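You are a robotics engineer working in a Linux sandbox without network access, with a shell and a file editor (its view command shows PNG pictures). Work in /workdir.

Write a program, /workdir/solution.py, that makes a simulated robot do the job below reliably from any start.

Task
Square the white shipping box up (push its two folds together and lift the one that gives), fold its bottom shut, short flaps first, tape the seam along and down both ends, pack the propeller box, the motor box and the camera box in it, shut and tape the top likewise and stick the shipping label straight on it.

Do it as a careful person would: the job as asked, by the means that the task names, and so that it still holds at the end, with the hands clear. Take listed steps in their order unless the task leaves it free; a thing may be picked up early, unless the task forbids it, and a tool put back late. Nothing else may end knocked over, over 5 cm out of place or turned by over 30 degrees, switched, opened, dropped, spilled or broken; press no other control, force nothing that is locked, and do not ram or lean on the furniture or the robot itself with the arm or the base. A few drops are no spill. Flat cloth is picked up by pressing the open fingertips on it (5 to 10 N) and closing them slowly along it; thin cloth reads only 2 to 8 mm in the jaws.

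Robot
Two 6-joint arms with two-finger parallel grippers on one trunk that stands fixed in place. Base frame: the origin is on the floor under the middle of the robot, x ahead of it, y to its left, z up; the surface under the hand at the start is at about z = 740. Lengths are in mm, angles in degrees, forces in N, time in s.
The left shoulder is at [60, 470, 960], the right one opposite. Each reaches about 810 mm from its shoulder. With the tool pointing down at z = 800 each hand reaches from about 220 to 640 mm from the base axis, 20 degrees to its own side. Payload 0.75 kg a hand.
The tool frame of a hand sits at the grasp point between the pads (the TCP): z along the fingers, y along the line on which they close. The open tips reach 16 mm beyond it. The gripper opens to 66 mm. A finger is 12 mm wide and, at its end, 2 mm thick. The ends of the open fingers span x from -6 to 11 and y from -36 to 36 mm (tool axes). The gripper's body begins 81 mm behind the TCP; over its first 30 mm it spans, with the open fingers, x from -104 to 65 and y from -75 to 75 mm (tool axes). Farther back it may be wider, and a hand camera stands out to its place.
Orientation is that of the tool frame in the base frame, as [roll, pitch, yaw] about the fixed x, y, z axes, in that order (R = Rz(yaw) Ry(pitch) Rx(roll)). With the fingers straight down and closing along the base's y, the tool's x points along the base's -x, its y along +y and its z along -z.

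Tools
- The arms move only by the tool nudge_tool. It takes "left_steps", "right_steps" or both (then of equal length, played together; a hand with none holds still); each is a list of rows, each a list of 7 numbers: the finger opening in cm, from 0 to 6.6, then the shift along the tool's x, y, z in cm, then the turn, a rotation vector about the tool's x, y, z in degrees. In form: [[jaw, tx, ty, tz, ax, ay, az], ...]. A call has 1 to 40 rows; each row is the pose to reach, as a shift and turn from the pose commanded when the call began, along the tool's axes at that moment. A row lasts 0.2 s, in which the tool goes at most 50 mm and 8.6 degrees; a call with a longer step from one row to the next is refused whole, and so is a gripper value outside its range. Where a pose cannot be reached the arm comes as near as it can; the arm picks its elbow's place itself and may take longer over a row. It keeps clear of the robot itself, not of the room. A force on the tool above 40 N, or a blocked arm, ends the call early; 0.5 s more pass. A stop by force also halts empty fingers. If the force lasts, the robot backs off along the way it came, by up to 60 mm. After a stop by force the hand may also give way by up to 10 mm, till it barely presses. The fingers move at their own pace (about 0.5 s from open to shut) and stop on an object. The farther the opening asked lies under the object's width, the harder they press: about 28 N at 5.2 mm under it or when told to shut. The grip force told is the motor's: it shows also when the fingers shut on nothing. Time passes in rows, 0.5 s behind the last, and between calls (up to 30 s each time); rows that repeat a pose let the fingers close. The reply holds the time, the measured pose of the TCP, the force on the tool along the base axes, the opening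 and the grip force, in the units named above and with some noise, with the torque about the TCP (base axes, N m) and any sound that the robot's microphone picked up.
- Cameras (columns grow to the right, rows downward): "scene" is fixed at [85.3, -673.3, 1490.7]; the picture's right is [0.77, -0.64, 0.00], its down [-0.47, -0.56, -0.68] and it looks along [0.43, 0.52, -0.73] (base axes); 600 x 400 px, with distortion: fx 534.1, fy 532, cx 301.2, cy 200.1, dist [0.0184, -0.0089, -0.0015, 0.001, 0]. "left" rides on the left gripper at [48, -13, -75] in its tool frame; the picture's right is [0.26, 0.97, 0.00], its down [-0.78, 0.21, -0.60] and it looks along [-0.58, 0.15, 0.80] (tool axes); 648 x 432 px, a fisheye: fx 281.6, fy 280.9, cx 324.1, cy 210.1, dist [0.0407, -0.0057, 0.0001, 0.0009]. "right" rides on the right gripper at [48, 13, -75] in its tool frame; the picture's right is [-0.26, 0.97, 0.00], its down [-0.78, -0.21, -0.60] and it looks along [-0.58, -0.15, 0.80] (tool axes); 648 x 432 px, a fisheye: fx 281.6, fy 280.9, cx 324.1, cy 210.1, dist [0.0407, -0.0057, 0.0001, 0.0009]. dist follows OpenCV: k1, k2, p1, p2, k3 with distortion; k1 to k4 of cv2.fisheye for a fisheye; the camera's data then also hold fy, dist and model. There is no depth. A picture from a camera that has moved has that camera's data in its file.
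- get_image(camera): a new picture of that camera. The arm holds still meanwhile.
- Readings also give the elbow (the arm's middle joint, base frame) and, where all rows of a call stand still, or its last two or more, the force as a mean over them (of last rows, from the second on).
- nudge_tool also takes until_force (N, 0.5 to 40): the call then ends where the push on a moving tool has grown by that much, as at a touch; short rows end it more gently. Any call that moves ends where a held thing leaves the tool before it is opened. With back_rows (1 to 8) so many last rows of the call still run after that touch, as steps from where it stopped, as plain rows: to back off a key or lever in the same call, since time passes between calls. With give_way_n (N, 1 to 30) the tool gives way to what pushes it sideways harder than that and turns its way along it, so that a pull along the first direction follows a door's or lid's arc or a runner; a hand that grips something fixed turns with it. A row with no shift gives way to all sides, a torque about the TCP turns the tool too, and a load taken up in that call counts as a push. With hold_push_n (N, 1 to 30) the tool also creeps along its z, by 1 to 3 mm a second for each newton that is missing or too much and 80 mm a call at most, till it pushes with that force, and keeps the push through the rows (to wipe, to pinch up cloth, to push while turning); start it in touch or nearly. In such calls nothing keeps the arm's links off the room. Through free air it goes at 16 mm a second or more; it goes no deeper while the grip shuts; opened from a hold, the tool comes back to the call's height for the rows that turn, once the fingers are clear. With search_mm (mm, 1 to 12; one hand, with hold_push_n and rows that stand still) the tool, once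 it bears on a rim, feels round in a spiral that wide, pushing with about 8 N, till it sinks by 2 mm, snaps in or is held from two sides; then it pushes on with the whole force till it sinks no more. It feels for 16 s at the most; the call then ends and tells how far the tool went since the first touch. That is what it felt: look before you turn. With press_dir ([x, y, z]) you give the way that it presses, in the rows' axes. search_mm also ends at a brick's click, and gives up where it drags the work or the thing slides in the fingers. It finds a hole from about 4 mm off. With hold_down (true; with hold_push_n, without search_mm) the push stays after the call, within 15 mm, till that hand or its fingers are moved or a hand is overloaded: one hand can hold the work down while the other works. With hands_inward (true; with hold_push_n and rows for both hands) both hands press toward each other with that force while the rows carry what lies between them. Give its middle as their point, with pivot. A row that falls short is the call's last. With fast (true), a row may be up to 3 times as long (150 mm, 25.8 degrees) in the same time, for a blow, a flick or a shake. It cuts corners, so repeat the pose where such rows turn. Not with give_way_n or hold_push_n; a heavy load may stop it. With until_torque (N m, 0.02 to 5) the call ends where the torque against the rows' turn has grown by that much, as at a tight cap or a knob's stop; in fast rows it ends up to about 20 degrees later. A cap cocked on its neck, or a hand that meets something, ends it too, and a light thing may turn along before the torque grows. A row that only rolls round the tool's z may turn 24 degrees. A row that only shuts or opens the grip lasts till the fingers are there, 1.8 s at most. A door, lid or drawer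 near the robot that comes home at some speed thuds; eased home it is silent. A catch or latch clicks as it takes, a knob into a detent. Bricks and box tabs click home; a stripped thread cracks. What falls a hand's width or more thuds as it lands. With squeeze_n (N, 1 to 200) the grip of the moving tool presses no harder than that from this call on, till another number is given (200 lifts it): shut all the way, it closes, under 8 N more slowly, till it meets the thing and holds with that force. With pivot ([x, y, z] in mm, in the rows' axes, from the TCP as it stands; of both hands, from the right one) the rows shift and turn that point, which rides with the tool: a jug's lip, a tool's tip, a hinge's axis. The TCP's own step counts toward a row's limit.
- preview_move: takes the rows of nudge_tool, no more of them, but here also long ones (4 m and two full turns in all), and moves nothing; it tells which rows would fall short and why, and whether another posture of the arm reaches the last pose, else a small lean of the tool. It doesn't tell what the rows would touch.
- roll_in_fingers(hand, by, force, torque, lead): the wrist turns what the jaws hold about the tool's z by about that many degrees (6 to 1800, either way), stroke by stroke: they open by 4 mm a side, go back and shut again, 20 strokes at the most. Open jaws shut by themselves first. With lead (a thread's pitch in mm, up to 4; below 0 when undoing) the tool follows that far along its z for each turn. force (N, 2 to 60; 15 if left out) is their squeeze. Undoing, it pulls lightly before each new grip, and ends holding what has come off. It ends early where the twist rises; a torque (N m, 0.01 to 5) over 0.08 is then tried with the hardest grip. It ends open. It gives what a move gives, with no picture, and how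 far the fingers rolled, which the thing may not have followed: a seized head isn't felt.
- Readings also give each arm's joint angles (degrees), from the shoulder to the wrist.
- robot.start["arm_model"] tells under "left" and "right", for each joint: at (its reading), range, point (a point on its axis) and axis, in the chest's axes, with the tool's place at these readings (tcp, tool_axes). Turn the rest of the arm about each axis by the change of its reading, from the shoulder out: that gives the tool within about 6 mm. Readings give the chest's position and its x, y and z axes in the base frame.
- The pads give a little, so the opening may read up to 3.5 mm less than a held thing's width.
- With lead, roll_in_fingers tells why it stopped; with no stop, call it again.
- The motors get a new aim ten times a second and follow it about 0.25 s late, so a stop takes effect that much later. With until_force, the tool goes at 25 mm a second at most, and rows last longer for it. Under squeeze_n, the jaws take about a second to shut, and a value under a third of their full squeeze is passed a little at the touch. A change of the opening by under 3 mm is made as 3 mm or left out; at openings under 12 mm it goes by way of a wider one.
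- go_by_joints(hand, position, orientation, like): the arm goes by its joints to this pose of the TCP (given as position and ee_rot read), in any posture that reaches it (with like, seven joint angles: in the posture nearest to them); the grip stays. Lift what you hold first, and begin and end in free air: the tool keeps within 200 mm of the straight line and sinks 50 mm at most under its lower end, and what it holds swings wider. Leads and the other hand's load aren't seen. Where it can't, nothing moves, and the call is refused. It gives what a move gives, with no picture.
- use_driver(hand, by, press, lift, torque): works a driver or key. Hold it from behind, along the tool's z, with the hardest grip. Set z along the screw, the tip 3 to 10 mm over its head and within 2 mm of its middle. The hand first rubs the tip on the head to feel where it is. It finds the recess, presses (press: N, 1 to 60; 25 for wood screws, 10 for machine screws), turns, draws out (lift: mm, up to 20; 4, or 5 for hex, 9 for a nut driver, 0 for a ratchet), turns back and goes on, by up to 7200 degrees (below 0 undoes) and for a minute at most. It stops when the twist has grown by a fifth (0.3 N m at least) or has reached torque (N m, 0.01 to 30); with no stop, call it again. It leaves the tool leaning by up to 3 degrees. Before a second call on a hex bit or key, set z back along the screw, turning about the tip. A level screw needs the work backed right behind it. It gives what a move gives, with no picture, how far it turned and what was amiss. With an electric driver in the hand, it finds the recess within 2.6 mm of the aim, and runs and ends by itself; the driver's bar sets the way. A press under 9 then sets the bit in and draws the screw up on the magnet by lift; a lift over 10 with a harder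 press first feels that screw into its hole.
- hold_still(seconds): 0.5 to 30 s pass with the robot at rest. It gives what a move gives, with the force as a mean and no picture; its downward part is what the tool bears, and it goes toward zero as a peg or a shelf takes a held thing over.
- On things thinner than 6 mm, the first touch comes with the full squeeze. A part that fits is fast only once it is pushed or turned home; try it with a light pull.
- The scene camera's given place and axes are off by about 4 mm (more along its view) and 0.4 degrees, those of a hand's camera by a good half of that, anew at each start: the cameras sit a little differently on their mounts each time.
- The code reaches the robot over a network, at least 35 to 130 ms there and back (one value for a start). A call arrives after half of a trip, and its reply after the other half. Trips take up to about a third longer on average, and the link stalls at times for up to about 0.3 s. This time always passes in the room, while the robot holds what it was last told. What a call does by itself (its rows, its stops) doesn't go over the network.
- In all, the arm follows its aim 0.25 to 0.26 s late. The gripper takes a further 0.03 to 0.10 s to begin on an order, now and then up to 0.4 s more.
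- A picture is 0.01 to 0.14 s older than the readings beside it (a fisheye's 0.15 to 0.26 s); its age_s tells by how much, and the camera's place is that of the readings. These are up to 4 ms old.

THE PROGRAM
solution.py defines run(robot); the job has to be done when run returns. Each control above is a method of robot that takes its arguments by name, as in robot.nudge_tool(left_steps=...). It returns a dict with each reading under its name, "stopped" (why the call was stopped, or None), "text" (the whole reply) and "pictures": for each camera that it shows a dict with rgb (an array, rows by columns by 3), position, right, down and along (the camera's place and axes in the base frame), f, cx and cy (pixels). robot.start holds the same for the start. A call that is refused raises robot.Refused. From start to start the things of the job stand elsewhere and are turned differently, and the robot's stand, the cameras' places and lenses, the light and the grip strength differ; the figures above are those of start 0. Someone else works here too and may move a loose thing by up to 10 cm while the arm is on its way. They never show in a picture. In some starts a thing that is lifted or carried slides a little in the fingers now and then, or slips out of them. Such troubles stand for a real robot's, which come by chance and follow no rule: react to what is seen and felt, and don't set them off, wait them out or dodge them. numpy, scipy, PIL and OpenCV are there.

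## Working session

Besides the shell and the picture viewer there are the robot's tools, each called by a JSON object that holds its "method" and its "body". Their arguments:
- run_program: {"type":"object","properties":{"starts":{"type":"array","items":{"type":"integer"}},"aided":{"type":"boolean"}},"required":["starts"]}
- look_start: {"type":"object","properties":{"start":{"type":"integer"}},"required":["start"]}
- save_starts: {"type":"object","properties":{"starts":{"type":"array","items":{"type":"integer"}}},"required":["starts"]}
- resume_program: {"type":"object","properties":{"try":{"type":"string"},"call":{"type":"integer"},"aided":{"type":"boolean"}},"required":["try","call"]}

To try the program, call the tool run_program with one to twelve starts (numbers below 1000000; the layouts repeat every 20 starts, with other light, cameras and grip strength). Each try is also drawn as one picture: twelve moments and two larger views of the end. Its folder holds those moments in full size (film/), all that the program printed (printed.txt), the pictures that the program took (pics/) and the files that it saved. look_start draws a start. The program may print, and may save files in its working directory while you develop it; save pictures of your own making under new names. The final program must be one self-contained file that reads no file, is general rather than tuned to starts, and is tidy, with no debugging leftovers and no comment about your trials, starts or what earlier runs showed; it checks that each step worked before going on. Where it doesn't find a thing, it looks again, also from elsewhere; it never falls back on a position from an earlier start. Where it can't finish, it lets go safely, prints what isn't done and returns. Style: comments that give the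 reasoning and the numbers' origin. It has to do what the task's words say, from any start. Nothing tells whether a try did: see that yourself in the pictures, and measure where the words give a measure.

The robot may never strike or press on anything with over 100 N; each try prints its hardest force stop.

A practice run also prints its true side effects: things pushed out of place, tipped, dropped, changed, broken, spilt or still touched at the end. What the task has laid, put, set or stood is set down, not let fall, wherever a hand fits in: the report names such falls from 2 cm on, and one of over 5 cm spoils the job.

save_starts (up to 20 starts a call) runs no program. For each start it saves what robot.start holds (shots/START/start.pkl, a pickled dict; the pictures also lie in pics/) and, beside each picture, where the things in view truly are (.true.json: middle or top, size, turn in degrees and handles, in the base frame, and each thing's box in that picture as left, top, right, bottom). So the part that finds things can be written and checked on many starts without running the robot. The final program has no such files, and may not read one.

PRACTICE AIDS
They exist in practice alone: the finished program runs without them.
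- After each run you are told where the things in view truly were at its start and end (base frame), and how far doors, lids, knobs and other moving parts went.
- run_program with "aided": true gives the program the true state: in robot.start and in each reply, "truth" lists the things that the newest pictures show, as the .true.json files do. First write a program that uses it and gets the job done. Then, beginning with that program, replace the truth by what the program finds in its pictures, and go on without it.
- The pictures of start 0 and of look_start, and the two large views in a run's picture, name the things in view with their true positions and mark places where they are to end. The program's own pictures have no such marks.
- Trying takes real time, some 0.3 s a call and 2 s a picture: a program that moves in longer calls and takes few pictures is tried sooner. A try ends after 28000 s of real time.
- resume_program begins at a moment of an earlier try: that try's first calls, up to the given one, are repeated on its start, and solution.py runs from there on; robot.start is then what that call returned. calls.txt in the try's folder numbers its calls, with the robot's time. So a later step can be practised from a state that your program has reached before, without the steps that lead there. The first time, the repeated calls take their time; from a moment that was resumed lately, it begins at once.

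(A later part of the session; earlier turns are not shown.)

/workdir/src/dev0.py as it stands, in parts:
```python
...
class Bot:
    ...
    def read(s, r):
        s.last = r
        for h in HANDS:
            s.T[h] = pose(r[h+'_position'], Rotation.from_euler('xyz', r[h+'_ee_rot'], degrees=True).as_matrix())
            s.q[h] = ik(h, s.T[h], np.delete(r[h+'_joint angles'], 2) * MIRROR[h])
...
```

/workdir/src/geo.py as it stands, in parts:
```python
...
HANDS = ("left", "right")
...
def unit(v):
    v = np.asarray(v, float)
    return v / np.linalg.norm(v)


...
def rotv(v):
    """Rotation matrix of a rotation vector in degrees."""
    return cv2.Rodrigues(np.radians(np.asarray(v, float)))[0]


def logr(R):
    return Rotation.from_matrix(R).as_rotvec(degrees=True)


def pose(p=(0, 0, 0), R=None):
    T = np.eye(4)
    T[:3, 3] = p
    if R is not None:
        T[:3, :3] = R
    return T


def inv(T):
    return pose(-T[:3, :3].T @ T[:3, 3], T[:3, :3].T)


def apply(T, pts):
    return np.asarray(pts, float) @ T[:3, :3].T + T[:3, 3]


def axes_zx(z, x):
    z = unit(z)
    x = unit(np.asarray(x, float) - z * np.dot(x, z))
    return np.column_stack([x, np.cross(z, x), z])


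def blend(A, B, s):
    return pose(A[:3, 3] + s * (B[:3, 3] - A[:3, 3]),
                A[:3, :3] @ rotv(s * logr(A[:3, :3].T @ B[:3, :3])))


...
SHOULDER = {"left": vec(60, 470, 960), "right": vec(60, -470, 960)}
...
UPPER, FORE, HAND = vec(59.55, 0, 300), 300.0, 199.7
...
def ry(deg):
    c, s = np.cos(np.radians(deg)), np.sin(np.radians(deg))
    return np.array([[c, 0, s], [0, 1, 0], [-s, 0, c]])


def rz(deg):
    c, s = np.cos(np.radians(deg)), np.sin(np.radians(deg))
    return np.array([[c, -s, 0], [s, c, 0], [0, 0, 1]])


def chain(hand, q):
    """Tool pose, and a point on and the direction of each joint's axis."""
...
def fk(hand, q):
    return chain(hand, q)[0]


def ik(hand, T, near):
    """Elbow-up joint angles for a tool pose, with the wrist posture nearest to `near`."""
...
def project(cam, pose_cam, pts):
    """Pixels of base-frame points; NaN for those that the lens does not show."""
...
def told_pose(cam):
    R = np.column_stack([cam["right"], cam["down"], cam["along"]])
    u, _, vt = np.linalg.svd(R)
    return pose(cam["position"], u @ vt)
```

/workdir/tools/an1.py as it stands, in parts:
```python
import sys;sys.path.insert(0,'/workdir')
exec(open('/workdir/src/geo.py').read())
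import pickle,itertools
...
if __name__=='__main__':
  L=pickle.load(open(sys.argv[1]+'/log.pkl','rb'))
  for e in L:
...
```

View /workdir/v/a.png

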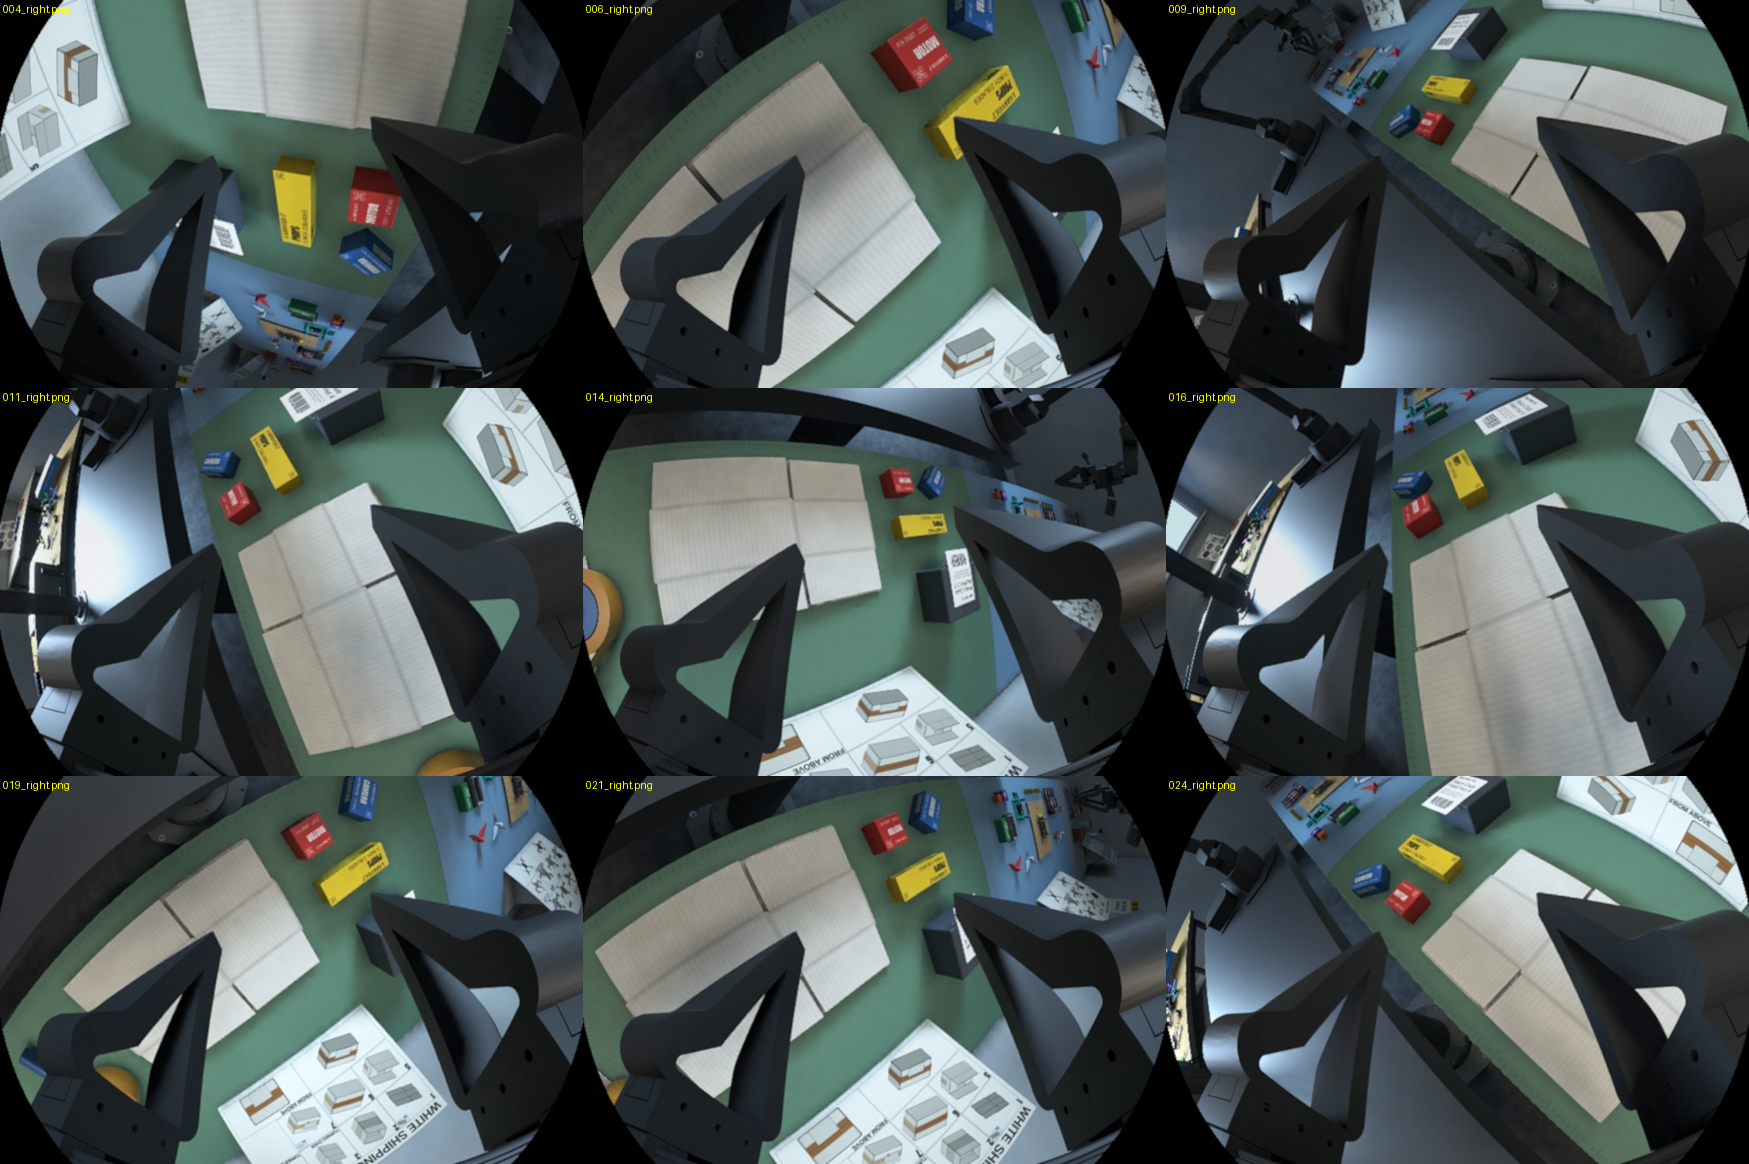

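```bash
cd /workdir && cat > tools/common.py <<'EOF'
import sys,json,pickle,glob,itertools,os
exec(open('/workdir/src/geo.py').read())
np.set_printoptions(suppress=True,linewidth=200,precision=2)
def loadpic(f):
    c=json.load(open(f.replace('.png','.json')));c['rgb']=cv2.imread(f)[:,:,::-1].copy();return c
def loadlog(run):
    L=pickle.load(open(run+'/log.pkl','rb'))
    fs=[f for f in sorted(glob.glob(run+'/pics/*.png'),key=lambda f:int(os.path.basename(f).split('_')[0])) if not os.path.basename(f).startswith('000')]
    P=[e for e in L if e['kind']=='pic']
    assert len(P)==len(fs),(len(P),len(fs))
    for e,f in zip(P,fs): e['file']=f
    return L,P
def ortho(c,T,x0,x1,y0,y1,z,s=1.0):
    xs=np.arange(x1,x0,-1/s);ys=np.arange(y1,y0,-1/s);gx,gy=np.meshgrid(xs,ys,indexing='ij')
    p=project(c,T,np.column_stack([gx.ravel(),gy.ravel(),np.full(gx.size,z)])).astype(np.float32)
    return cv2.remap(c['rgb'],p[:,0].reshape(gx.shape),p[:,1].reshape(gx.shape),cv2.INTER_CUBIC)
def save(f,im): cv2.imwrite('/workdir/v/'+f,im[:,:,::-1])
def grid(ims,cols):
    h=max(i.shape[0] for i in ims);w=max(i.shape[1] for i in ims)
    W=np.zeros((h*((len(ims)+cols-1)//cols),w*cols,3),np.uint8)
    for k,i in enumerate(ims): W[k//cols*h:k//cols*h+i.shape[0],k%cols*w:k%cols*w+i.shape[1]]=i
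    return W
EOF
cat > tools/an2.py <<'EOF'
exec(open('/workdir/tools/common.py').read())
def classes(rgb):
    l=np.log(cv2.GaussianBlur(rgb,(0,0),0.7).astype(np.float32)+4)
    rg=l[...,0]-l[...,1];bg=l[...,2]-l[...,1];v=l.mean(2)
    C={}
    C['mat']=(rg<-0.2)&(bg<0.02)&(bg>-0.5)&(v>3.2)
    C['white']=(abs(rg)<0.2)&(abs(bg)<0.25)&(v>4.6)
    C['yellow']=(bg<-0.7)&(rg<0.35)&(rg>-0.15)
    C['red']=(rg>0.6)&(bg>-0.35)
    C['blue']=(bg>0.3)&(rg<-0.5)
    return C
def cuboid(x):
    s=np.array(x['size'])/2
    return np.array(list(itertools.product([-1,1],repeat=3)))*s@rz(x['yaw']).T+x['centre']
def sil(P,eye):
    # silhouette of a convex solid: hull in a perspective plane
    c=P.mean(0);R=axes_zx(c-eye,[0.3,0.9,0.1]);q=(P-eye)@R;uv=(q[:,:2]/q[:,2:]*1000).astype(np.float32)
    idx=cv2.convexHull(uv,returnPoints=False).ravel();return P[idx]
def flat(x):
    # u along the folds' distance (local x), w along the box axis
    T=pose(x['centre'],rz(x['yaw']));z=750.5-742
    o=[(-110,-50,4),(-107,-50,4),(-107,-125.5,4),(-107,-125.5,0),(107,-125.5,0)]
    segs=[((-107,-125.5,1),(35,-125.5,1)),((45,-125.5,z),(255,-125.5,z)),((257,-122,z),(257,-55,z)),((260,-48,z),(260,48,z)),((257,55,z),(257,122,z)),((255,125.5,z),(45,125.5,z)),((35,125.5,1),(-107,125.5,1)),((-107,122,3),(-107,55,3)),((-110,48,3),(-110,-48,3)),((-107,-55,3),(-107,-122,3))]
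    return [apply(T,s) for s in segs],apply(T,[75,0,0])
def samples(tr,eye):
    S=[]
    for n,cl in (('propeller box','yellow'),('motor box','red'),('camera box','blue')):
        P=cuboid(tr[n]);H=sil(P,eye)
        for a,b in zip(H,np.roll(H,-1,0)):
            k=max(int(np.linalg.norm(a-b)/6),1)
            for t in (np.arange(k)+.5)/k: S.append((a+t*(b-a),unit(b-a),P.mean(0),cl))
    segs,c=flat(tr['white shipping box'])
    for a,b in segs:
        k=max(int(np.linalg.norm(a-b)/8),1)
        for t in (np.arange(k)+.5)/k: S.append((a+t*(b-a),unit(b-a),c,'white'))
    return [np.array([s[i] for s in S]) for i in range(4)]
def fit(c,T,tr,dbg=None):
    C={k:v.astype(np.float32) for k,v in classes(c['rgb']).items()};im=c['rgb'].astype(np.float32)
    for R in (40,30,16,8,4,3):
        P,D,O,K=samples(tr,T[:3,3])
        p=project(c,T,P);t=project(c,T,P+D)-p;n=np.column_stack([t[:,1],-t[:,0]]);n/=np.linalg.norm(n,axis=1,keepdims=True)
        n*=np.sign(((p-project(c,T,P+0.05*(O-P)))*n).sum(1))[:,None]
        d=np.arange(-R-4,R+4.1,0.5);g=(p[:,None]+n[:,None]*d[None,:,None]).astype(np.float32)
        rm=lambda a:cv2.remap(a,g[...,0],g[...,1],cv2.INTER_LINEAR)
        I=np.zeros(g.shape[:2]);
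        for k in set(K): I[K==k]=rm(C[k])[K==k]
        M=rm(C['mat']);V=rm(im)
        sc=(I[:,:-16]+I[:,3:-13])*(M[:,16:]+M[:,13:-3])/4
        gr=np.linalg.norm(V[:,9:-7]-V[:,7:-9],axis=2);sc=(sc>0.6)*gr*np.exp(-(d[8:-8]/R)**2*0.5)
        j=np.clip(sc.argmax(1),1,sc.shape[1]-2);r=np.arange(len(j));ok=sc.max(1)>5
        a,b,e=gr[r,j-1],gr[r,j],gr[r,j+1];sub=np.clip(0.5*(a-e)/np.minimum(a-2*b+e,-1e-3),-1,1)
        tg=p+n*(d[8:-8][j]+0.5*sub)[:,None]
        if ok.sum()<20: return None
        f=lambda v:((project(c,T@pose(v[:3],rotv(v[3:])),P[ok])-tg[ok])*n[ok]).sum(1)
        s=least_squares(lambda v:np.r_[f(v),v[:3]*(0.3 if R>10 else 0.01)],np.zeros(6),loss='cauchy',f_scale=R/4)
        res=f(s.x);T=T@pose(s.x[:3],rotv(s.x[3:]))
    if dbg is not None:
        v=cv2.resize(c['rgb'],None,fx=2,fy=2)
        for q,o in zip(project(c,T,P),ok):cv2.circle(v,tuple(((q+.25)*2).astype(int).tolist()),1,(255,0,255) if o else (0,255,255),-1)
        dbg.append(v)
    sd=np.sqrt(np.diag(np.linalg.inv(s.jac.T@s.jac)))
    return T,np.median(abs(res)),ok.sum(),sd
if __name__=='__main__':
  for run in sys.argv[1:]:
    L,PP=loadlog(run);tr={}
    for e in PP:
        for x in e['truth']:tr[x['name']]=x
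    out=[];dbg=[]
    for e in PP:
        if e['cam']=='scene':continue
        c=loadpic(e['file']);r=fit(c,told_pose(c),tr,dbg)
        if r is None: continue
        h=e['cam'];T=e['T'][h];M=inv(T)@told_pose(c);Tt=r[0]@inv(M);e['true']=Tt;e['fit']=r[1:];out.append(e)
        if len(out)%3==0:print(e['n'],h[0],e['q'][h].round(0),'dp',(Tt[:3,3]-T[:3,3]).round(1),'dr',logr(Tt[:3,:3]@T[:3,:3].T).round(1),'med %.2f n %d'%r[1:3])
    pickle.dump(out,open(run+'/true.pkl','wb'))
    save('a.png',grid(dbg[1:5],2))
EOF
python3 tools/an2.py runs/004_start13 runs/004_start10
```

```text
7 r [-18. -48. 167.  81.  64.  81.] dp [ 3.  -8.3 -6.8] dr [-1.5  0.8 -0.3] med 0.28 n 178
13 r [  0.  17. 123.  83.  71.  43.] dp [-4.2 -2.2 -9. ] dr [-1.8 -0.3  0.1] med 0.31 n 136
19 r [ 17.  -4. 114.  46.  67.   2.] dp [-3.1 -3.4 -5.3] dr [-0.4 -1.7 -0.3] med 0.30 n 152
25 r [ 16.  27.  62.  29. 106. -30.] dp [-15.4  -4.4 -16.2] dr [ 1.2 -3.2 -1.2] med 0.42 n 156
31 r [ 7. 25. 90. 59. 85. 53.] dp [-13.   -1.7 -18.9] dr [ 0.3 -2.1 -1.7] med 0.57 n 131
37 r [ -4. -65. 167.  73.  52.  95.] dp [ 5.3 -8.5 -3.1] dr [-1.1  0.1 -0.8] med 0.23 n 176
43 r [ 61.  47.  48. -18.  85. 152.] dp [-1.6  4.  -6.5] dr [ 0.6 -1.8  1.2] med 0.21 n 110
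49 r [ 35.   2. 118.  51.  34.  86.] dp [-2.3 -0.5 -1.2] dr [-0.4 -2.1 -0.3] med 0.27 n 116
55 r [50. 27. 56.  9. 94. 47.] dp [-4.1  3.8 -2.8] dr [ 1.1 -1.8  0.4] med 0.24 n 111
61 r [ 21.   4. 114.  45.  63. -23.] dp [-4.2 -3.2 -6.6] dr [-0.4 -1.7 -0.1] med 0.32 n 143
67 r [ 41. -41. 158.  -4.  13. -75.] dp [ 2.  -1.4  2. ] dr [ 0.9 -1.4  1.9] med 0.25 n 140
73 r [39.  6. 89. 24. 72. 45.] dp [-3.8  1.7 -2.3] dr [ 0.7 -2.1 -0. ] med 0.22 n 124
81 l [-15.  21.  81. -50.  88.  -7.] dp [ -3.2  -3.3 -14.2] dr [ 4.8 -1.6  0.1] med 0.25 n 202
87 l [-25.  54.  50. -48.  98.  -3.] dp [ -4.9  -5.  -14.1] dr [ 4.8 -3.  -0.3] med 0.39 n 189
93 l [ -4.  -3. 145. -77.  77.  19.] dp [-15.   -1.9 -12.5] dr [ 4.6  0.6 -2.8] med 0.22 n 220
99 l [-53.  41.  40.  -6.  99.   7.] dp [ 3.2 -9.8 -2. ] dr [ 1.6 -4.1  0.6] med 0.19 n 177
105 l [-52. -34. 127.  10.  56.  56.] dp [  5.2 -10.4  11.2] dr [ 0.9 -3.3 -0.9] med 0.32 n 260
111 l [-38.  59.  19. -30. 107.  11.] dp [ 1.5 -8.9 -9.1] dr [ 3.  -3.4  1.3] med 0.27 n 161
117 l [-53.  23.  87. -10.  57. -14.] dp [ 3.7 -8.3 -0.3] dr [ 1.4 -3.2 -1.2] med 0.32 n 226
123 l [ -16.    8.  135. -108.   44.  -92.] dp [-18.   -9.8  -9.3] dr [ 4.   0.5 -3.4] med 0.38 n 218
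129 l [-18.  33.  90. -58.  81.  29.] dp [ -8.1  -3.4 -14.2] dr [ 5.  -1.9 -1.6] med 0.42 n 214
135 l [-45.   1. 131.  58.   6.  46.] dp [-11.9 -19.5   6.1] dr [ 1.1 -1.  -4.4] med 0.41 n 243
141 l [ -5. -17. 119. -39.  80.  60.] dp [ 1.2  1.4 -5.4] dr [ 4.5 -1.  -0.2] med 0.29 n 229
147 l [-76.  11.  78.  25.  83.  10.] dp [  2.8 -16.1   9.4] dr [-0.8 -3.6 -1. ] med 0.32 n 208
7 r [-21. -48. 165.  74.  71.  88.] dp [ 3.3 -0.6 -5.6] dr [1.8 3.1 0.5] med 0.21 n 234
13 r [ -0.  16. 122.  78.  74.  55.] dp [-0.4 -1.7 -2.2] dr [0.7 3.1 0.4] med 0.24 n 188
19 r [ 29. -37. 150.  62.  26. 108.] dp [ 3.3 -4.4 -6.9] dr [1.4 3.  0. ] med 0.20 n 228
25 r [  39.   16.  103.   15.   39. -151.] dp [-3.  -9.3 -1.9] dr [ 0.8  0.6 -2.4] med 0.35 n 146
31 r [  9. -19. 149.  81.  43. 120.] dp [ 1.5 -1.7 -4.8] dr [1.6 2.8 0.1] med 0.25 n 189
37 r [ 30.  -7. 127.  64.  42.  56.] dp [ 0.7 -4.7 -4.4] dr [ 0.4  3.1 -0.4] med 0.21 n 213
43 r [ 11.  33.  76.  43.  97. -52.] dp [-3.  -8.8 -1.4] dr [-0.9  1.8 -1.4] med 0.31 n 177
49 r [62. 11. 94. -5. 66.  2.] dp [ 7.8 -8.8 -0.1] dr [-0.3  1.3 -2.1] med 0.21 n 174
55 r [  21.  -51.  142.   17.   51. -133.] dp [  3.7  -5.9 -11.8] dr [ 1.4  2.3 -1.2] med 0.20 n 213
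61 r [ 22. -17. 133.  54.  61.  -1.] dp [ 2.3 -6.1 -4.4] dr [-0.1  3.1 -0.6] med 0.24 n 222
67 r [ 65. -16. 117. -28.  54. -73.] dp [ 8.3 -9.5 -3.9] dr [ 0.9  1.2 -1.9] med 0.24 n 207
73 r [ 29.   9. 104.  32.  71. -35.] dp [ 1.3 -7.  -4.3] dr [-0.7  2.  -1.4] med 0.22 n 185
81 l [-72.  31.  77.  27.  67.  85.] dp [-1.1  4.2 -6.5] dr [-3.3  5.7  4.6] med 0.37 n 215
87 l [ -4.  -3. 145. -75.  80.  13.] dp [20.8  3.5  5.6] dr [-2.   2.   7.6] med 0.31 n 251
93 l [ -5.  25. 102. -61.  92.  23.] dp [16.4  2.2  8.7] dr [-2.7  1.4  7.1] med 0.24 n 235
99 l [-41. -36. 132.  -6.  47.  89.] dp [ 0.3 -2.2  3.1] dr [-5.7  4.1  3.8] med 0.29 n 266
105 l [ -37.    2.  102.  -40.   44. -128.] dp [7.2 3.3 8.1] dr [-4.5  3.3  5.3] med 0.33 n 227
111 l [-50.  27.  83. -20.  66.  -8.] dp [ 3.9 -4.1  5.6] dr [-3.6  3.9  6. ] med 0.32 n 212
117 l [ -14.    8.  133.  -97.   49. -101.] dp [16.5 15.   5.5] dr [-2.2  2.3  7.3] med 0.38 n 234
123 l [-71.  13.  80.   7.  60. -95.] dp [5.7 1.6 2.1] dr [-3.8  6.4  3.6] med 0.23 n 189
129 l [-55.  20.  95. -14.  51. -23.] dp [ 4.8 -1.9  4.3] dr [-3.9  4.4  6.3] med 0.35 n 222
135 l [-79.   9. 110.  45.  37. 130.] dp [-0.5  6.9 -7.3] dr [-2.7  5.3  5.3] med 0.21 n 167
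141 l [-77. -11. 131.  43.  41.  15.] dp [-2.4  6.5 -5.7] dr [-3.1  6.3  5.1] med 0.34 n 248
147 l [-82. -18. 124.  56.  53.  64.] dp [  0.6   6.5 -12. ] dr [-2.6  6.9  3.2] med 0.32 n 221
```

View /workdir/v/a.png

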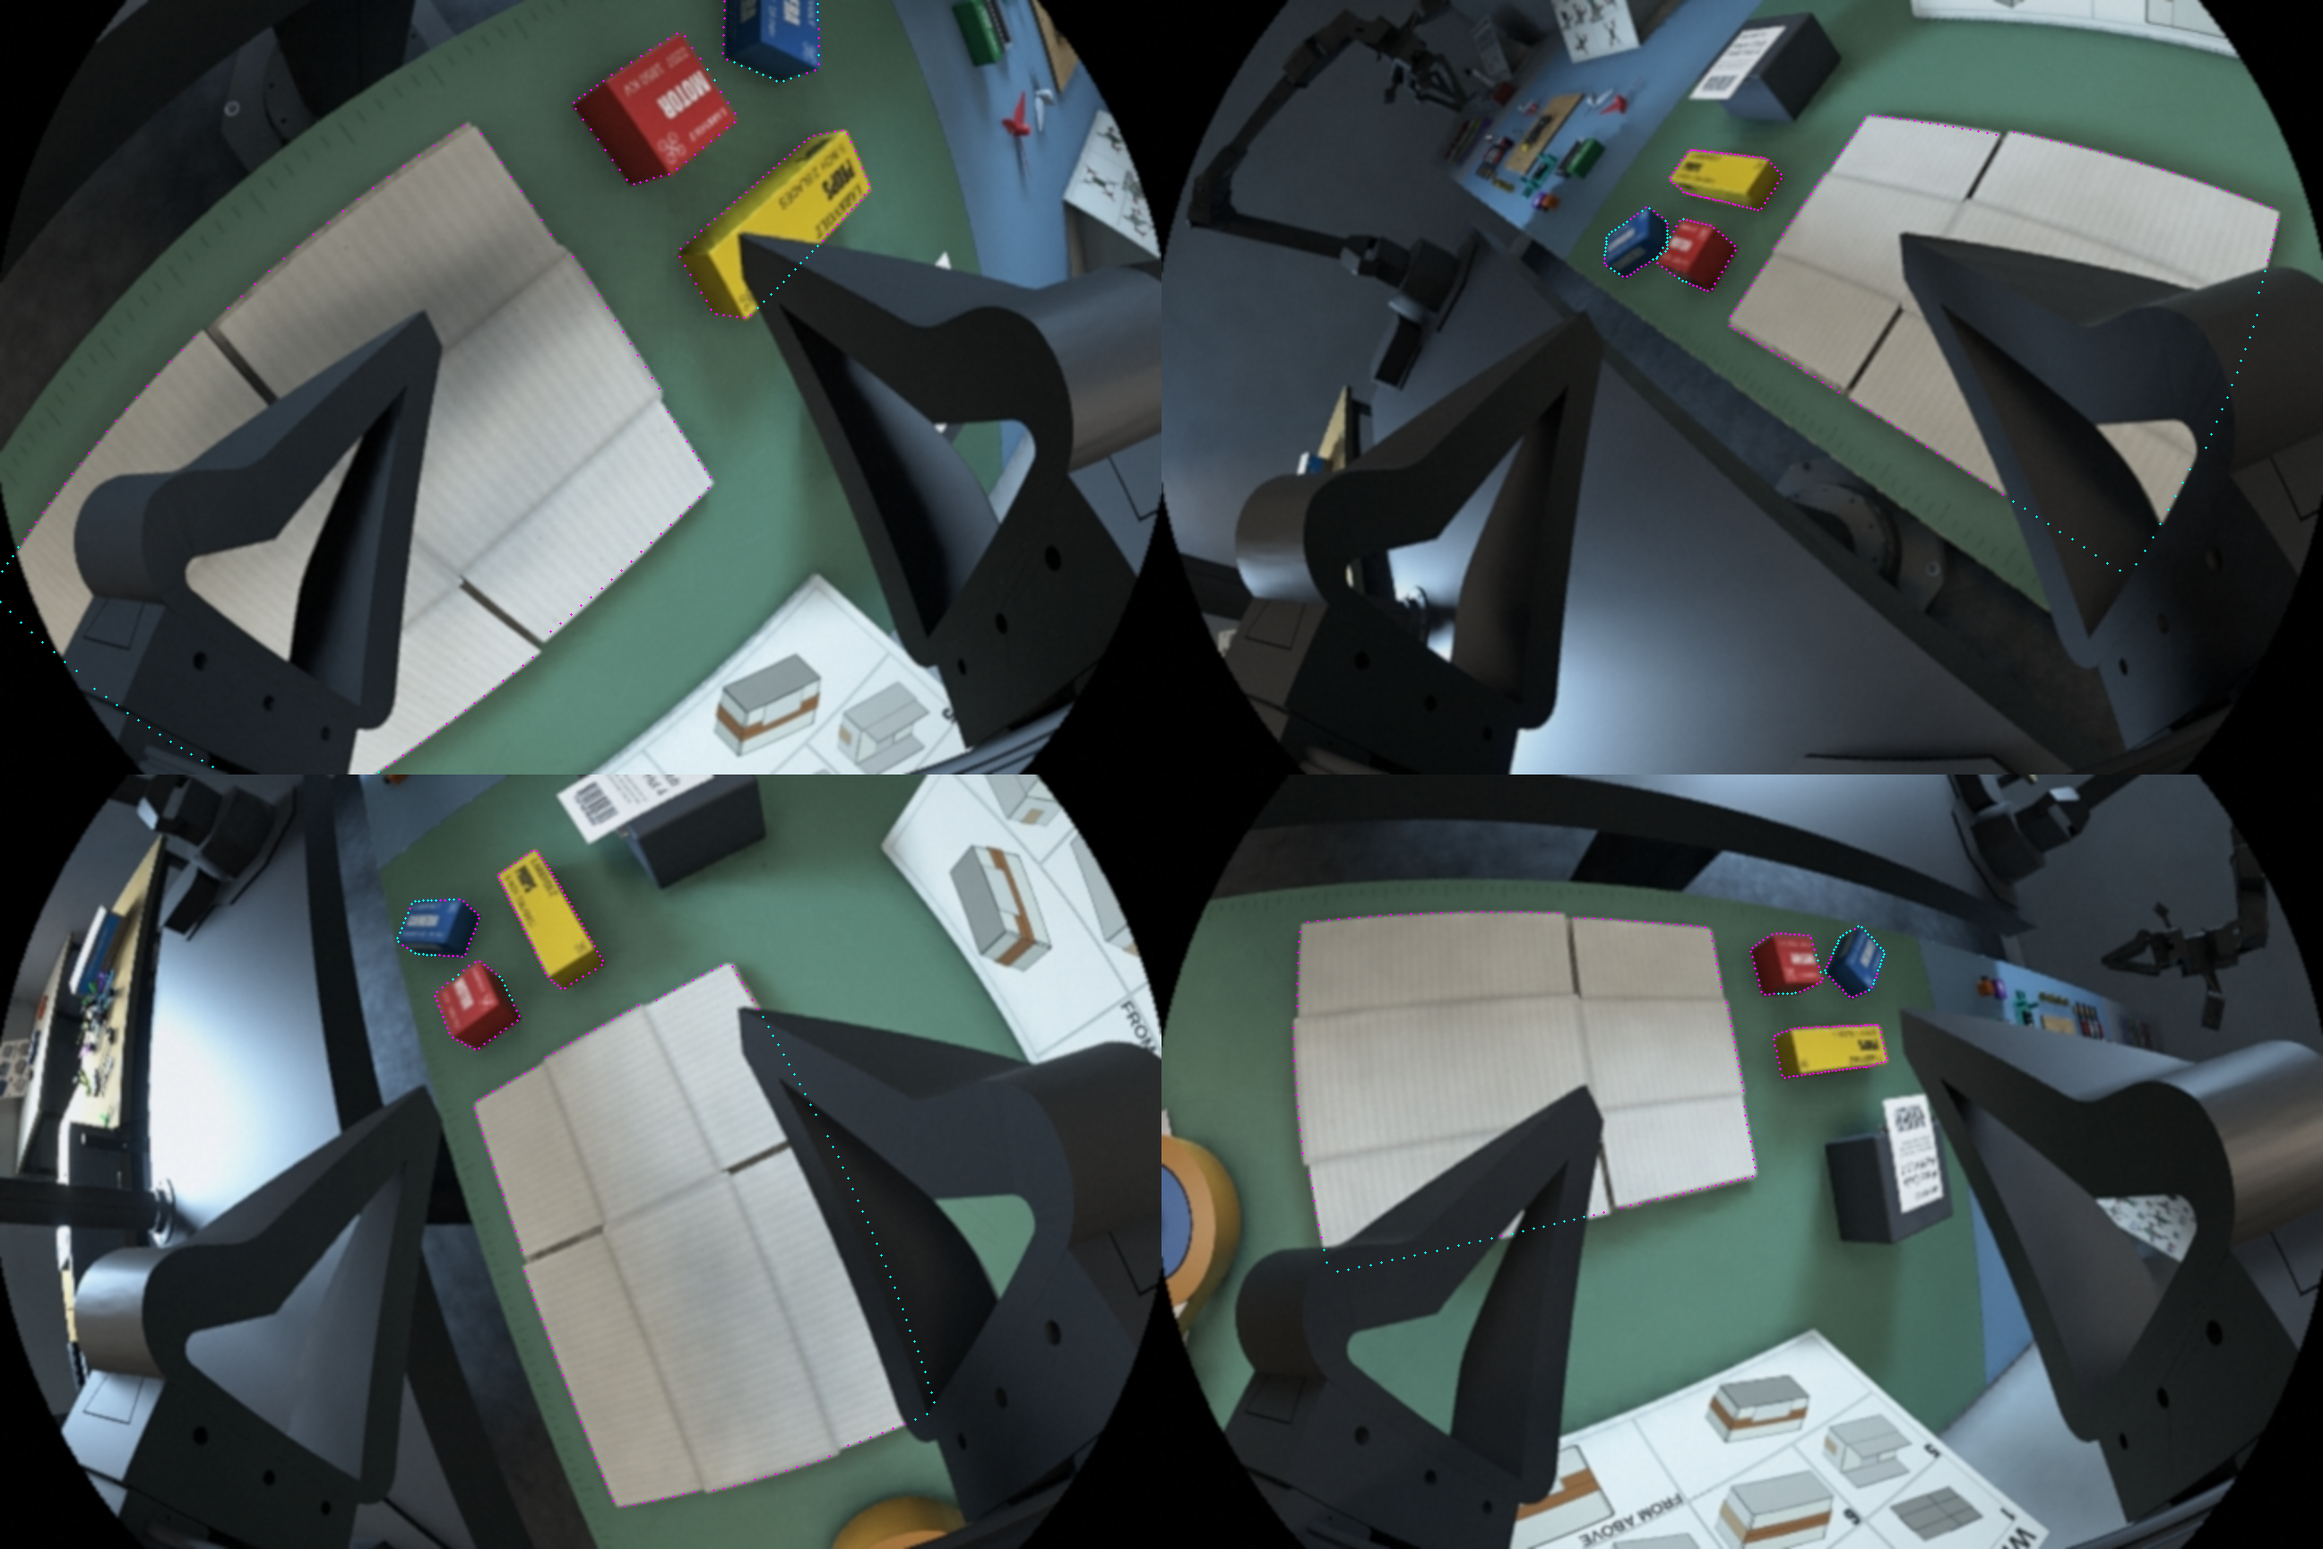

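```bash
cd /workdir && cat > tools/an3.py <<'EOF'
exec(open('/workdir/tools/common.py').read())
def grav(h,q):
    T,P,A=chain(h,q)
    # rough masses: upper arm, forearm, hand
    ms=[(0.8,(P[1]+P[2])/2,1),(0.8,P[2]*.55+P[3]*.45,2),(0.9,P[3]+T[:3,2]*85,5)]
    t=np.zeros(6)
    for m,c,j in ms:
        for i in range(j+1): t[i]+=np.cross((c-P[i])/1000,[0,0,-9.81*m])@A[i]
    return t
def geo(h,q,g):
    # g: 6 twists per link: small displacement of each link
    Ts=[pose(SHOULDER[h],rz(q[0])),pose(R=ry(q[1])),pose(UPPER,ry(q[2])),pose([0,0,FORE],rz(q[3])),pose(R=ry(q[4])),pose(R=rz(q[5])),pose([0,0,HAND])]
    T=np.eye(4)
    for i,A in enumerate(Ts):
        T=T@pose(A[:3,3])@pose(g[i,:3],rotv(g[i,3:]))@pose(R=A[:3,:3])
    return T
def fitmodel(E,h,terms):
    def model(v,e):
        q=e['q'][h];t=e['g'];dq=v[:6].copy();g=np.zeros((7,6))
        if 'sag' in terms: dq+=v[6:12]*t
        if 'play' in terms: dq+=v[12:18]*np.tanh(t/0.1)
        if 'dir' in terms: dq+=v[18:24]*e['dir']
        if 'gain' in terms: dq+=v[24:30]*q/100
        if 'mount' in terms: g[6]=v[30:36]
        if 'base' in terms: g[0]=v[36:42]
        if 'geo' in terms: g[1:6]=v[42:72].reshape(5,6)
        if 'sin' in terms: dq+=v[72:78]*np.sin(np.radians(q))+v[78:84]*np.cos(np.radians(q))
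        return geo(h,q+dq,g)
    def res(v):
        r=[]
        for e in E:
            M=pose([48,0,-75]);T=model(v,e)@M;U=e['true']@M
            r.append(np.r_[T[:3,3]-U[:3,3],logr(T[:3,:3]@U[:3,:3].T)])
        return np.array(r)
    w=np.r_[1,1,1,5,5,5]
    s=least_squares(lambda v:np.r_[(res(v)*w).ravel(),v*0.15],np.zeros(84),loss='soft_l1',max_nfev=15)
    r=res(s.x);print(h,terms,'mad',np.median(abs(r),0)*1.48)
    v=s.x;print('    off',v[:6],*[f'{n} {v[a:b]}' for n,a,b in(('sag',6,12),('play',12,18),('dir',18,24),('gain',24,30),('mount',30,36),('base',36,42)) if n in terms])
    return r
if __name__=='__main__':
  for run in sys.argv[1:]:
    L=pickle.load(open(run+'/log.pkl','rb'));A=pickle.load(open(run+'/true.pkl','rb'))
    for h in HANDS:
        E=[e for e in A if e['cam']==h and e['fit'][1]>120 and e['fit'][0]<0.45]
        for e in E:
            e['g']=grav(h,e['q'][h]);m=[l for l in L if l['n']==e['n']-1][0];e['dir']=np.sign(ik(h,m['cmd'][h],e['q'][h])-e['q'][h])
        print(run,h,len(E))
        for terms in([],['sag'],['sag','mount','base'],['sag','mount','base','dir'],['sag','mount','base','gain'],['sag','mount','base','play']): fitmodel(E,h,terms)
EOF
time python3 tools/an3.py runs/004_start13 runs/004_start10
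```

```text
runs/004_start13 left 35
left [] mad [3.27 2.42 1.68 0.8  0.57 0.34]
    off [-2.    0.27 -0.31  4.41 -1.76 -1.96]
left ['sag'] mad [3.46 2.86 1.77 0.45 0.4  0.36]
    off [-2.02 -0.12  0.42  4.18 -1.59 -1.91] sag [-0.    0.05 -0.22  0.66  1.65  0.  ]
left ['sag', 'mount', 'base'] mad [1.33 1.18 0.92 0.17 0.3  0.11]
    off [-0.54  0.3  -0.1   4.13 -1.63 -0.48] sag [ 0.   -0.01 -0.1   0.34  0.08 -0.  ] mount [-2.42  2.04  1.63 -0.05 -0.25 -0.47] base [-6.7  -4.36  7.81  0.56  0.54 -0.54]
left ['sag', 'mount', 'base', 'dir'] mad [1.27 1.12 0.98 0.18 0.28 0.12]
    off [-0.53  0.36 -0.12  4.12 -1.68 -0.48] sag [-0.   -0.01 -0.08  0.28  0.1   0.  ] dir [ 0.03  0.   -0.02  0.08 -0.04 -0.05] mount [-2.45  2.07  1.75 -0.06 -0.24 -0.48] base [-6.67 -4.36  8.09  0.5   0.51 -0.53]
left ['sag', 'mount', 'base', 'gain'] mad [1.24 0.92 0.88 0.16 0.23 0.14]
    off [-0.55  0.17 -0.6   4.14 -1.58 -0.47] sag [-0.    0.03 -0.06  0.42  0.02  0.  ] gain [-0.05 -0.18  0.28  0.12 -0.11 -0.08] mount [-2.42  2.1   1.89 -0.04 -0.24 -0.47] base [-6.92 -3.91  8.27  0.58  0.56 -0.55]
left ['sag', 'mount', 'base', 'play'] mad [1.33 1.16 0.94 0.14 0.28 0.1 ]
    off [-0.53 -0.12 -0.1   4.14 -1.64 -0.47] sag [-0.   -0.02 -0.07 -0.25 -0.13 -0.  ] play [-0.    0.46 -0.1   0.24  0.07  0.  ] mount [-2.37  2.06  1.61 -0.05 -0.23 -0.47] base [-6.86 -4.38  7.82  0.59  0.58 -0.53]
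runs/004_start13 right 31
right [] mad [5.28 3.87 3.57 0.33 0.3  0.32]
    off [ 0.51 -0.65  1.06 -0.5  -2.05 -0.47]
right ['sag'] mad [5.54 3.28 3.74 0.27 0.37 0.32]
    off [ 0.42 -0.79  1.73 -0.44 -2.04 -0.62] sag [ 0.    0.03 -0.19  0.1  -0.51  0.  ]
right ['sag', 'mount', 'base'] mad [2.35 0.98 0.99 0.23 0.24 0.22]
    off [ 0.17  1.15 -0.83 -1.14 -2.03 -0.25] sag [-0.   -0.03  0.11  0.51  0.52 -0.  ] mount [ 1.11  0.51  2.   -0.06  0.11 -0.25] base [-9.14 -3.33 -1.1   0.95  0.06  0.17]
right ['sag', 'mount', 'base', 'dir'] mad [2.29 0.95 1.07 0.23 0.26 0.21]
    off [ 0.16  1.14 -0.96 -1.14 -2.03 -0.26] sag [-0.   -0.03  0.14  0.44  0.49 -0.  ] dir [ 0.01  0.09  0.01  0.01 -0.06  0.01] mount [ 1.07  0.3   2.26 -0.02  0.12 -0.26] base [-9.41 -3.4  -0.86  0.93  0.09  0.16]
right ['sag', 'mount', 'base', 'gain'] mad [2.04 0.78 1.1  0.22 0.24 0.21]
    off [ 0.18  1.77 -0.29 -1.11 -1.78 -0.29] sag [-0.   -0.16  0.14  0.53  0.28 -0.  ] gain [-0.17  0.92 -0.44 -0.02 -0.58  0.05] mount [ 1.45  0.72  0.81 -0.07  0.14 -0.29] base [-8.86 -2.5  -1.67  0.97  0.02  0.18]
right ['sag', 'mount', 'base', 'play'] mad [2.49 0.86 0.97 0.19 0.2  0.18]
    off [ 0.18  1.11 -0.29 -1.12 -1.96 -0.25] sag [ 0.   -0.01  0.02  0.18 -0.11  0.  ] play [-0.   -0.23 -0.29  0.05  0.25  0.  ] mount [ 1.22  0.6   1.68 -0.08  0.11 -0.26] base [-9.07 -3.45 -1.58  0.79  0.19  0.18]
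runs/004_start10 left 36
left [] mad [2.94 0.66 1.69 0.23 0.48 0.17]
    off [ 1.87 -0.44  0.77 -5.43 -1.43 -1.74]
left ['sag'] mad [3.04 0.72 1.16 0.22 0.45 0.19]
    off [ 1.9  -0.36  1.58 -5.75 -1.35 -1.62] sag [ 0.   -0.01 -0.25  0.84  0.48  0.  ]
left ['sag', 'mount', 'base'] mad [1.06 0.73 0.93 0.17 0.26 0.07]
    off [ 0.92 -0.56  0.62 -5.42 -1.4  -0.86] sag [-0.   -0.03 -0.05  0.29  0.16  0.  ] mount [-0.83  0.63  3.66  0.24 -0.18 -0.86] base [-1.89  3.51  3.48  0.24  0.64  0.92]
left ['sag', 'mount', 'base', 'dir'] mad [1.73 0.64 0.93 0.16 0.23 0.09]
    off [ 0.91 -0.68  0.63 -5.44 -1.39 -0.87] sag [ 0.   -0.02 -0.03  0.04  0.15  0.  ] dir [ 0.02  0.01  0.03  0.11 -0.    0.  ] mount [-0.42  0.62  2.42  0.23 -0.19 -0.88] base [-1.29  2.56  2.41  0.25  0.63  0.91]
left ['sag', 'mount', 'base', 'gain'] mad [1.02 0.66 0.89 0.16 0.25 0.1 ]
    off [ 0.87 -0.3   0.28 -5.42 -1.41 -0.84] sag [ 0.   -0.07  0.02  0.07  0.01 -0.  ] gain [-0.26  0.38  0.01 -0.04 -0.08 -0.09] mount [-0.63  0.64  3.07  0.23 -0.2  -0.84] base [-2.23  3.57  3.45  0.3   0.69  0.87]
left ['sag', 'mount', 'base', 'play'] mad [1.05 0.68 0.94 0.18 0.26 0.06]
    off [ 0.91 -0.77  0.29 -5.41 -1.41 -0.86] sag [ 0.   -0.03 -0.04  0.26 -0.03 -0.  ] play [-0.    0.23  0.29  0.02  0.08 -0.  ] mount [-0.79  0.61  3.66  0.25 -0.17 -0.86] base [-1.9   3.53  3.49  0.23  0.65  0.92]
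runs/004_start10 right 35
right [] mad [3.71 2.12 2.98 0.47 0.66 0.5 ]
    off [-0.83  0.34  0.18 -0.05  1.08  1.62]
right ['sag'] mad [3.11 2.1  1.83 0.52 0.39 0.55]
    off [-0.88  1.76  1.17  0.15  1.05  1.51] sag [-0.   -0.21 -0.35  0.8  -1.18  0.  ]
right ['sag', 'mount', 'base'] mad [2.13 1.03 1.07 0.22 0.26 0.27]
    off [-0.1   0.12  0.47 -0.47  0.92  1.09] sag [ 0.   -0.09 -0.06  0.12  0.09 -0.  ] mount [-0.73  0.22  3.44  0.32 -0.06  1.09] base [ 3.84 -4.54 -0.28  0.54  0.73 -0.1 ]
right ['sag', 'mount', 'base', 'dir'] mad [2.07 0.92 0.87 0.25 0.27 0.29]
    off [-0.09  0.19  0.56 -0.46  0.93  1.09] sag [ 0.   -0.09 -0.09  0.15  0.13 -0.  ] dir [ 0.05  0.03 -0.    0.03  0.02  0.02] mount [-0.81  0.24  3.59  0.32 -0.06  1.09] base [ 3.9  -4.67 -0.23  0.55  0.67 -0.09]
right ['sag', 'mount', 'base', 'gain'] mad [2.17 1.25 0.95 0.24 0.26 0.21]
    off [-0.17  0.85  1.28 -0.39  1.39  1.06] sag [-0.   -0.28 -0.08  0.01 -0.33  0.  ] gain [ 0.3   1.44 -0.5  -0.17 -0.74 -0.04] mount [-0.8   0.26  3.36  0.31 -0.05  1.06] base [ 4.41 -3.98 -0.43  0.48  0.69 -0.17]
right ['sag', 'mount', 'base', 'play'] mad [2.07 1.03 0.97 0.22 0.27 0.28]
    off [-0.1   0.11  0.25 -0.47  0.92  1.09] sag [ 0.   -0.09 -0.07 -0.   -0.16 -0.  ] play [ 0.   -0.02  0.25  0.04  0.09  0.  ] mount [-0.72  0.24  3.4   0.31 -0.06  1.09] base [ 3.81 -4.55 -0.3   0.51  0.76 -0.1 ]
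real	2m13.325s
user	2m38.706s
sys	0m0.035s
```

```bash
cd /workdir
cat > tools/an4.py <<'EOF'
exec(open('/workdir/tools/an3.py').read().split("if __name__")[0])
for run in sys.argv[1:]:
    L=pickle.load(open(run+'/log.pkl','rb'))
    for h in HANDS:
        R=[]
        for m in L:
            if m['kind']=='move' and h in m['hands']:
                qc=ik(h,m['cmd'][h],m['q'][h]);T=m['cmd'][h];pq=ik(h,blend(T,fk(h,m['q0'][h]),0.1),qc)
                R.append(np.r_[qc-m['q'][h],qc-pq,grav(h,qc)])
        R=np.array(R)
        for j in range(6):
            ok=abs(R[:,6+j])>1.0
            A=np.column_stack([np.sign(R[ok,6+j]),R[ok,12+j],np.ones(ok.sum()),np.sign(R[ok,6+j])*abs(R[ok,12+j])]);c=np.linalg.lstsq(A,R[ok,j],rcond=None)[0]
            print(run[-7:],h,j,'n',ok.sum(),'sd %.2f'%R[ok,j].std(),'fric,grav,const,fric*g',c,'res %.2f'%(R[ok,j]-A@c).std(), 'pos %.2f neg %.2f'%(R[ok&(R[:,6+j]>0),j].mean(),R[ok&(R[:,6+j]<0),j].mean()))
EOF
python3 tools/an4.py runs/004_start13 runs/004_start10
```

```text
start13 left 0 n 33 sd 0.30 fric,grav,const,fric*g [ 0.15  0.   -0.08  0.  ] res 0.26 pos 0.07 neg -0.23
start13 left 1 n 30 sd 0.89 fric,grav,const,fric*g [ 1.11 -0.26  1.21  0.  ] res 0.31 pos 0.55 neg -0.92
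start13 left 2 n 34 sd 0.73 fric,grav,const,fric*g [ 0.37 -0.1   0.17 -0.01] res 0.63 pos 0.19 neg -0.52
start13 left 3 n 30 sd 0.47 fric,grav,const,fric*g [0.1  1.1  0.23 0.38] res 0.36 pos 0.61 neg 0.41
start13 left 4 n 34 sd 0.34 fric,grav,const,fric*g [-0.03  0.49 -0.09  0.59] res 0.30 pos -0.01 neg -0.18
start13 left 5 n 33 sd 0.59 fric,grav,const,fric*g [ 0.28  0.   -0.27 -0.  ] res 0.52 pos 0.01 neg -0.55
start13 right 0 n 28 sd 0.28 fric,grav,const,fric*g [ 0.13  0.   -0.    0.  ] res 0.25 pos 0.13 neg -0.13
start13 right 1 n 30 sd 0.72 fric,grav,const,fric*g [ 0.31 -0.16  0.48  0.11] res 0.22 pos 0.44 neg -0.63
start13 right 2 n 34 sd 0.43 fric,grav,const,fric*g [ 0.47 -0.21  0.6  -0.04] res 0.28 pos 0.19 neg -0.45
start13 right 3 n 31 sd 0.57 fric,grav,const,fric*g [0.13 1.68 0.39 0.36] res 0.30 pos 0.11 neg -0.12
start13 right 4 n 32 sd 0.37 fric,grav,const,fric*g [0.21 0.27 0.03 0.22] res 0.27 pos 0.26 neg -0.22
start13 right 5 n 35 sd 0.59 fric,grav,const,fric*g [0.45 0.   0.05 0.  ] res 0.38 pos 0.50 neg -0.39
start10 left 0 n 32 sd 0.26 fric,grav,const,fric*g [ 0.09  0.   -0.1   0.  ] res 0.25 pos -0.00 neg -0.19
start10 left 1 n 30 sd 0.66 fric,grav,const,fric*g [ 0.32 -0.18  0.46  0.14] res 0.33 pos 0.49 neg -0.67
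start10 left 2 n 32 sd 0.44 fric,grav,const,fric*g [ 0.16 -0.23  0.69  0.04] res 0.33 pos 0.15 neg -0.40
start10 left 3 n 30 sd 0.76 fric,grav,const,fric*g [-0.57  0.88  0.35  1.45] res 0.65 pos 0.36 neg 0.70
start10 left 4 n 35 sd 0.29 fric,grav,const,fric*g [ 0.2   0.5  -0.18 -0.06] res 0.22 pos -0.01 neg -0.29
start10 left 5 n 31 sd 0.73 fric,grav,const,fric*g [ 0.08  0.   -0.45 -0.  ] res 0.73 pos -0.37 neg -0.54
start10 right 0 n 29 sd 0.27 fric,grav,const,fric*g [0.05 0.   0.06 0.  ] res 0.27 pos 0.11 neg 0.01
start10 right 1 n 31 sd 0.86 fric,grav,const,fric*g [ 0.43 -0.12  0.2   0.1 ] res 0.26 pos 0.50 neg -1.01
start10 right 2 n 31 sd 0.59 fric,grav,const,fric*g [ 0.5  -0.19  0.6  -0.  ] res 0.31 pos 0.44 neg -0.55
start10 right 3 n 33 sd 0.50 fric,grav,const,fric*g [ 0.27  1.2   0.48 -0.  ] res 0.37 pos 0.37 neg -0.07
start10 right 4 n 32 sd 0.40 fric,grav,const,fric*g [ 0.27  0.54 -0.07  0.02] res 0.31 pos 0.13 neg -0.32
start10 right 5 n 35 sd 0.52 fric,grav,const,fric*g [ 0.29 -0.   -0.04 -0.  ] res 0.43 pos 0.25 neg -0.33
```

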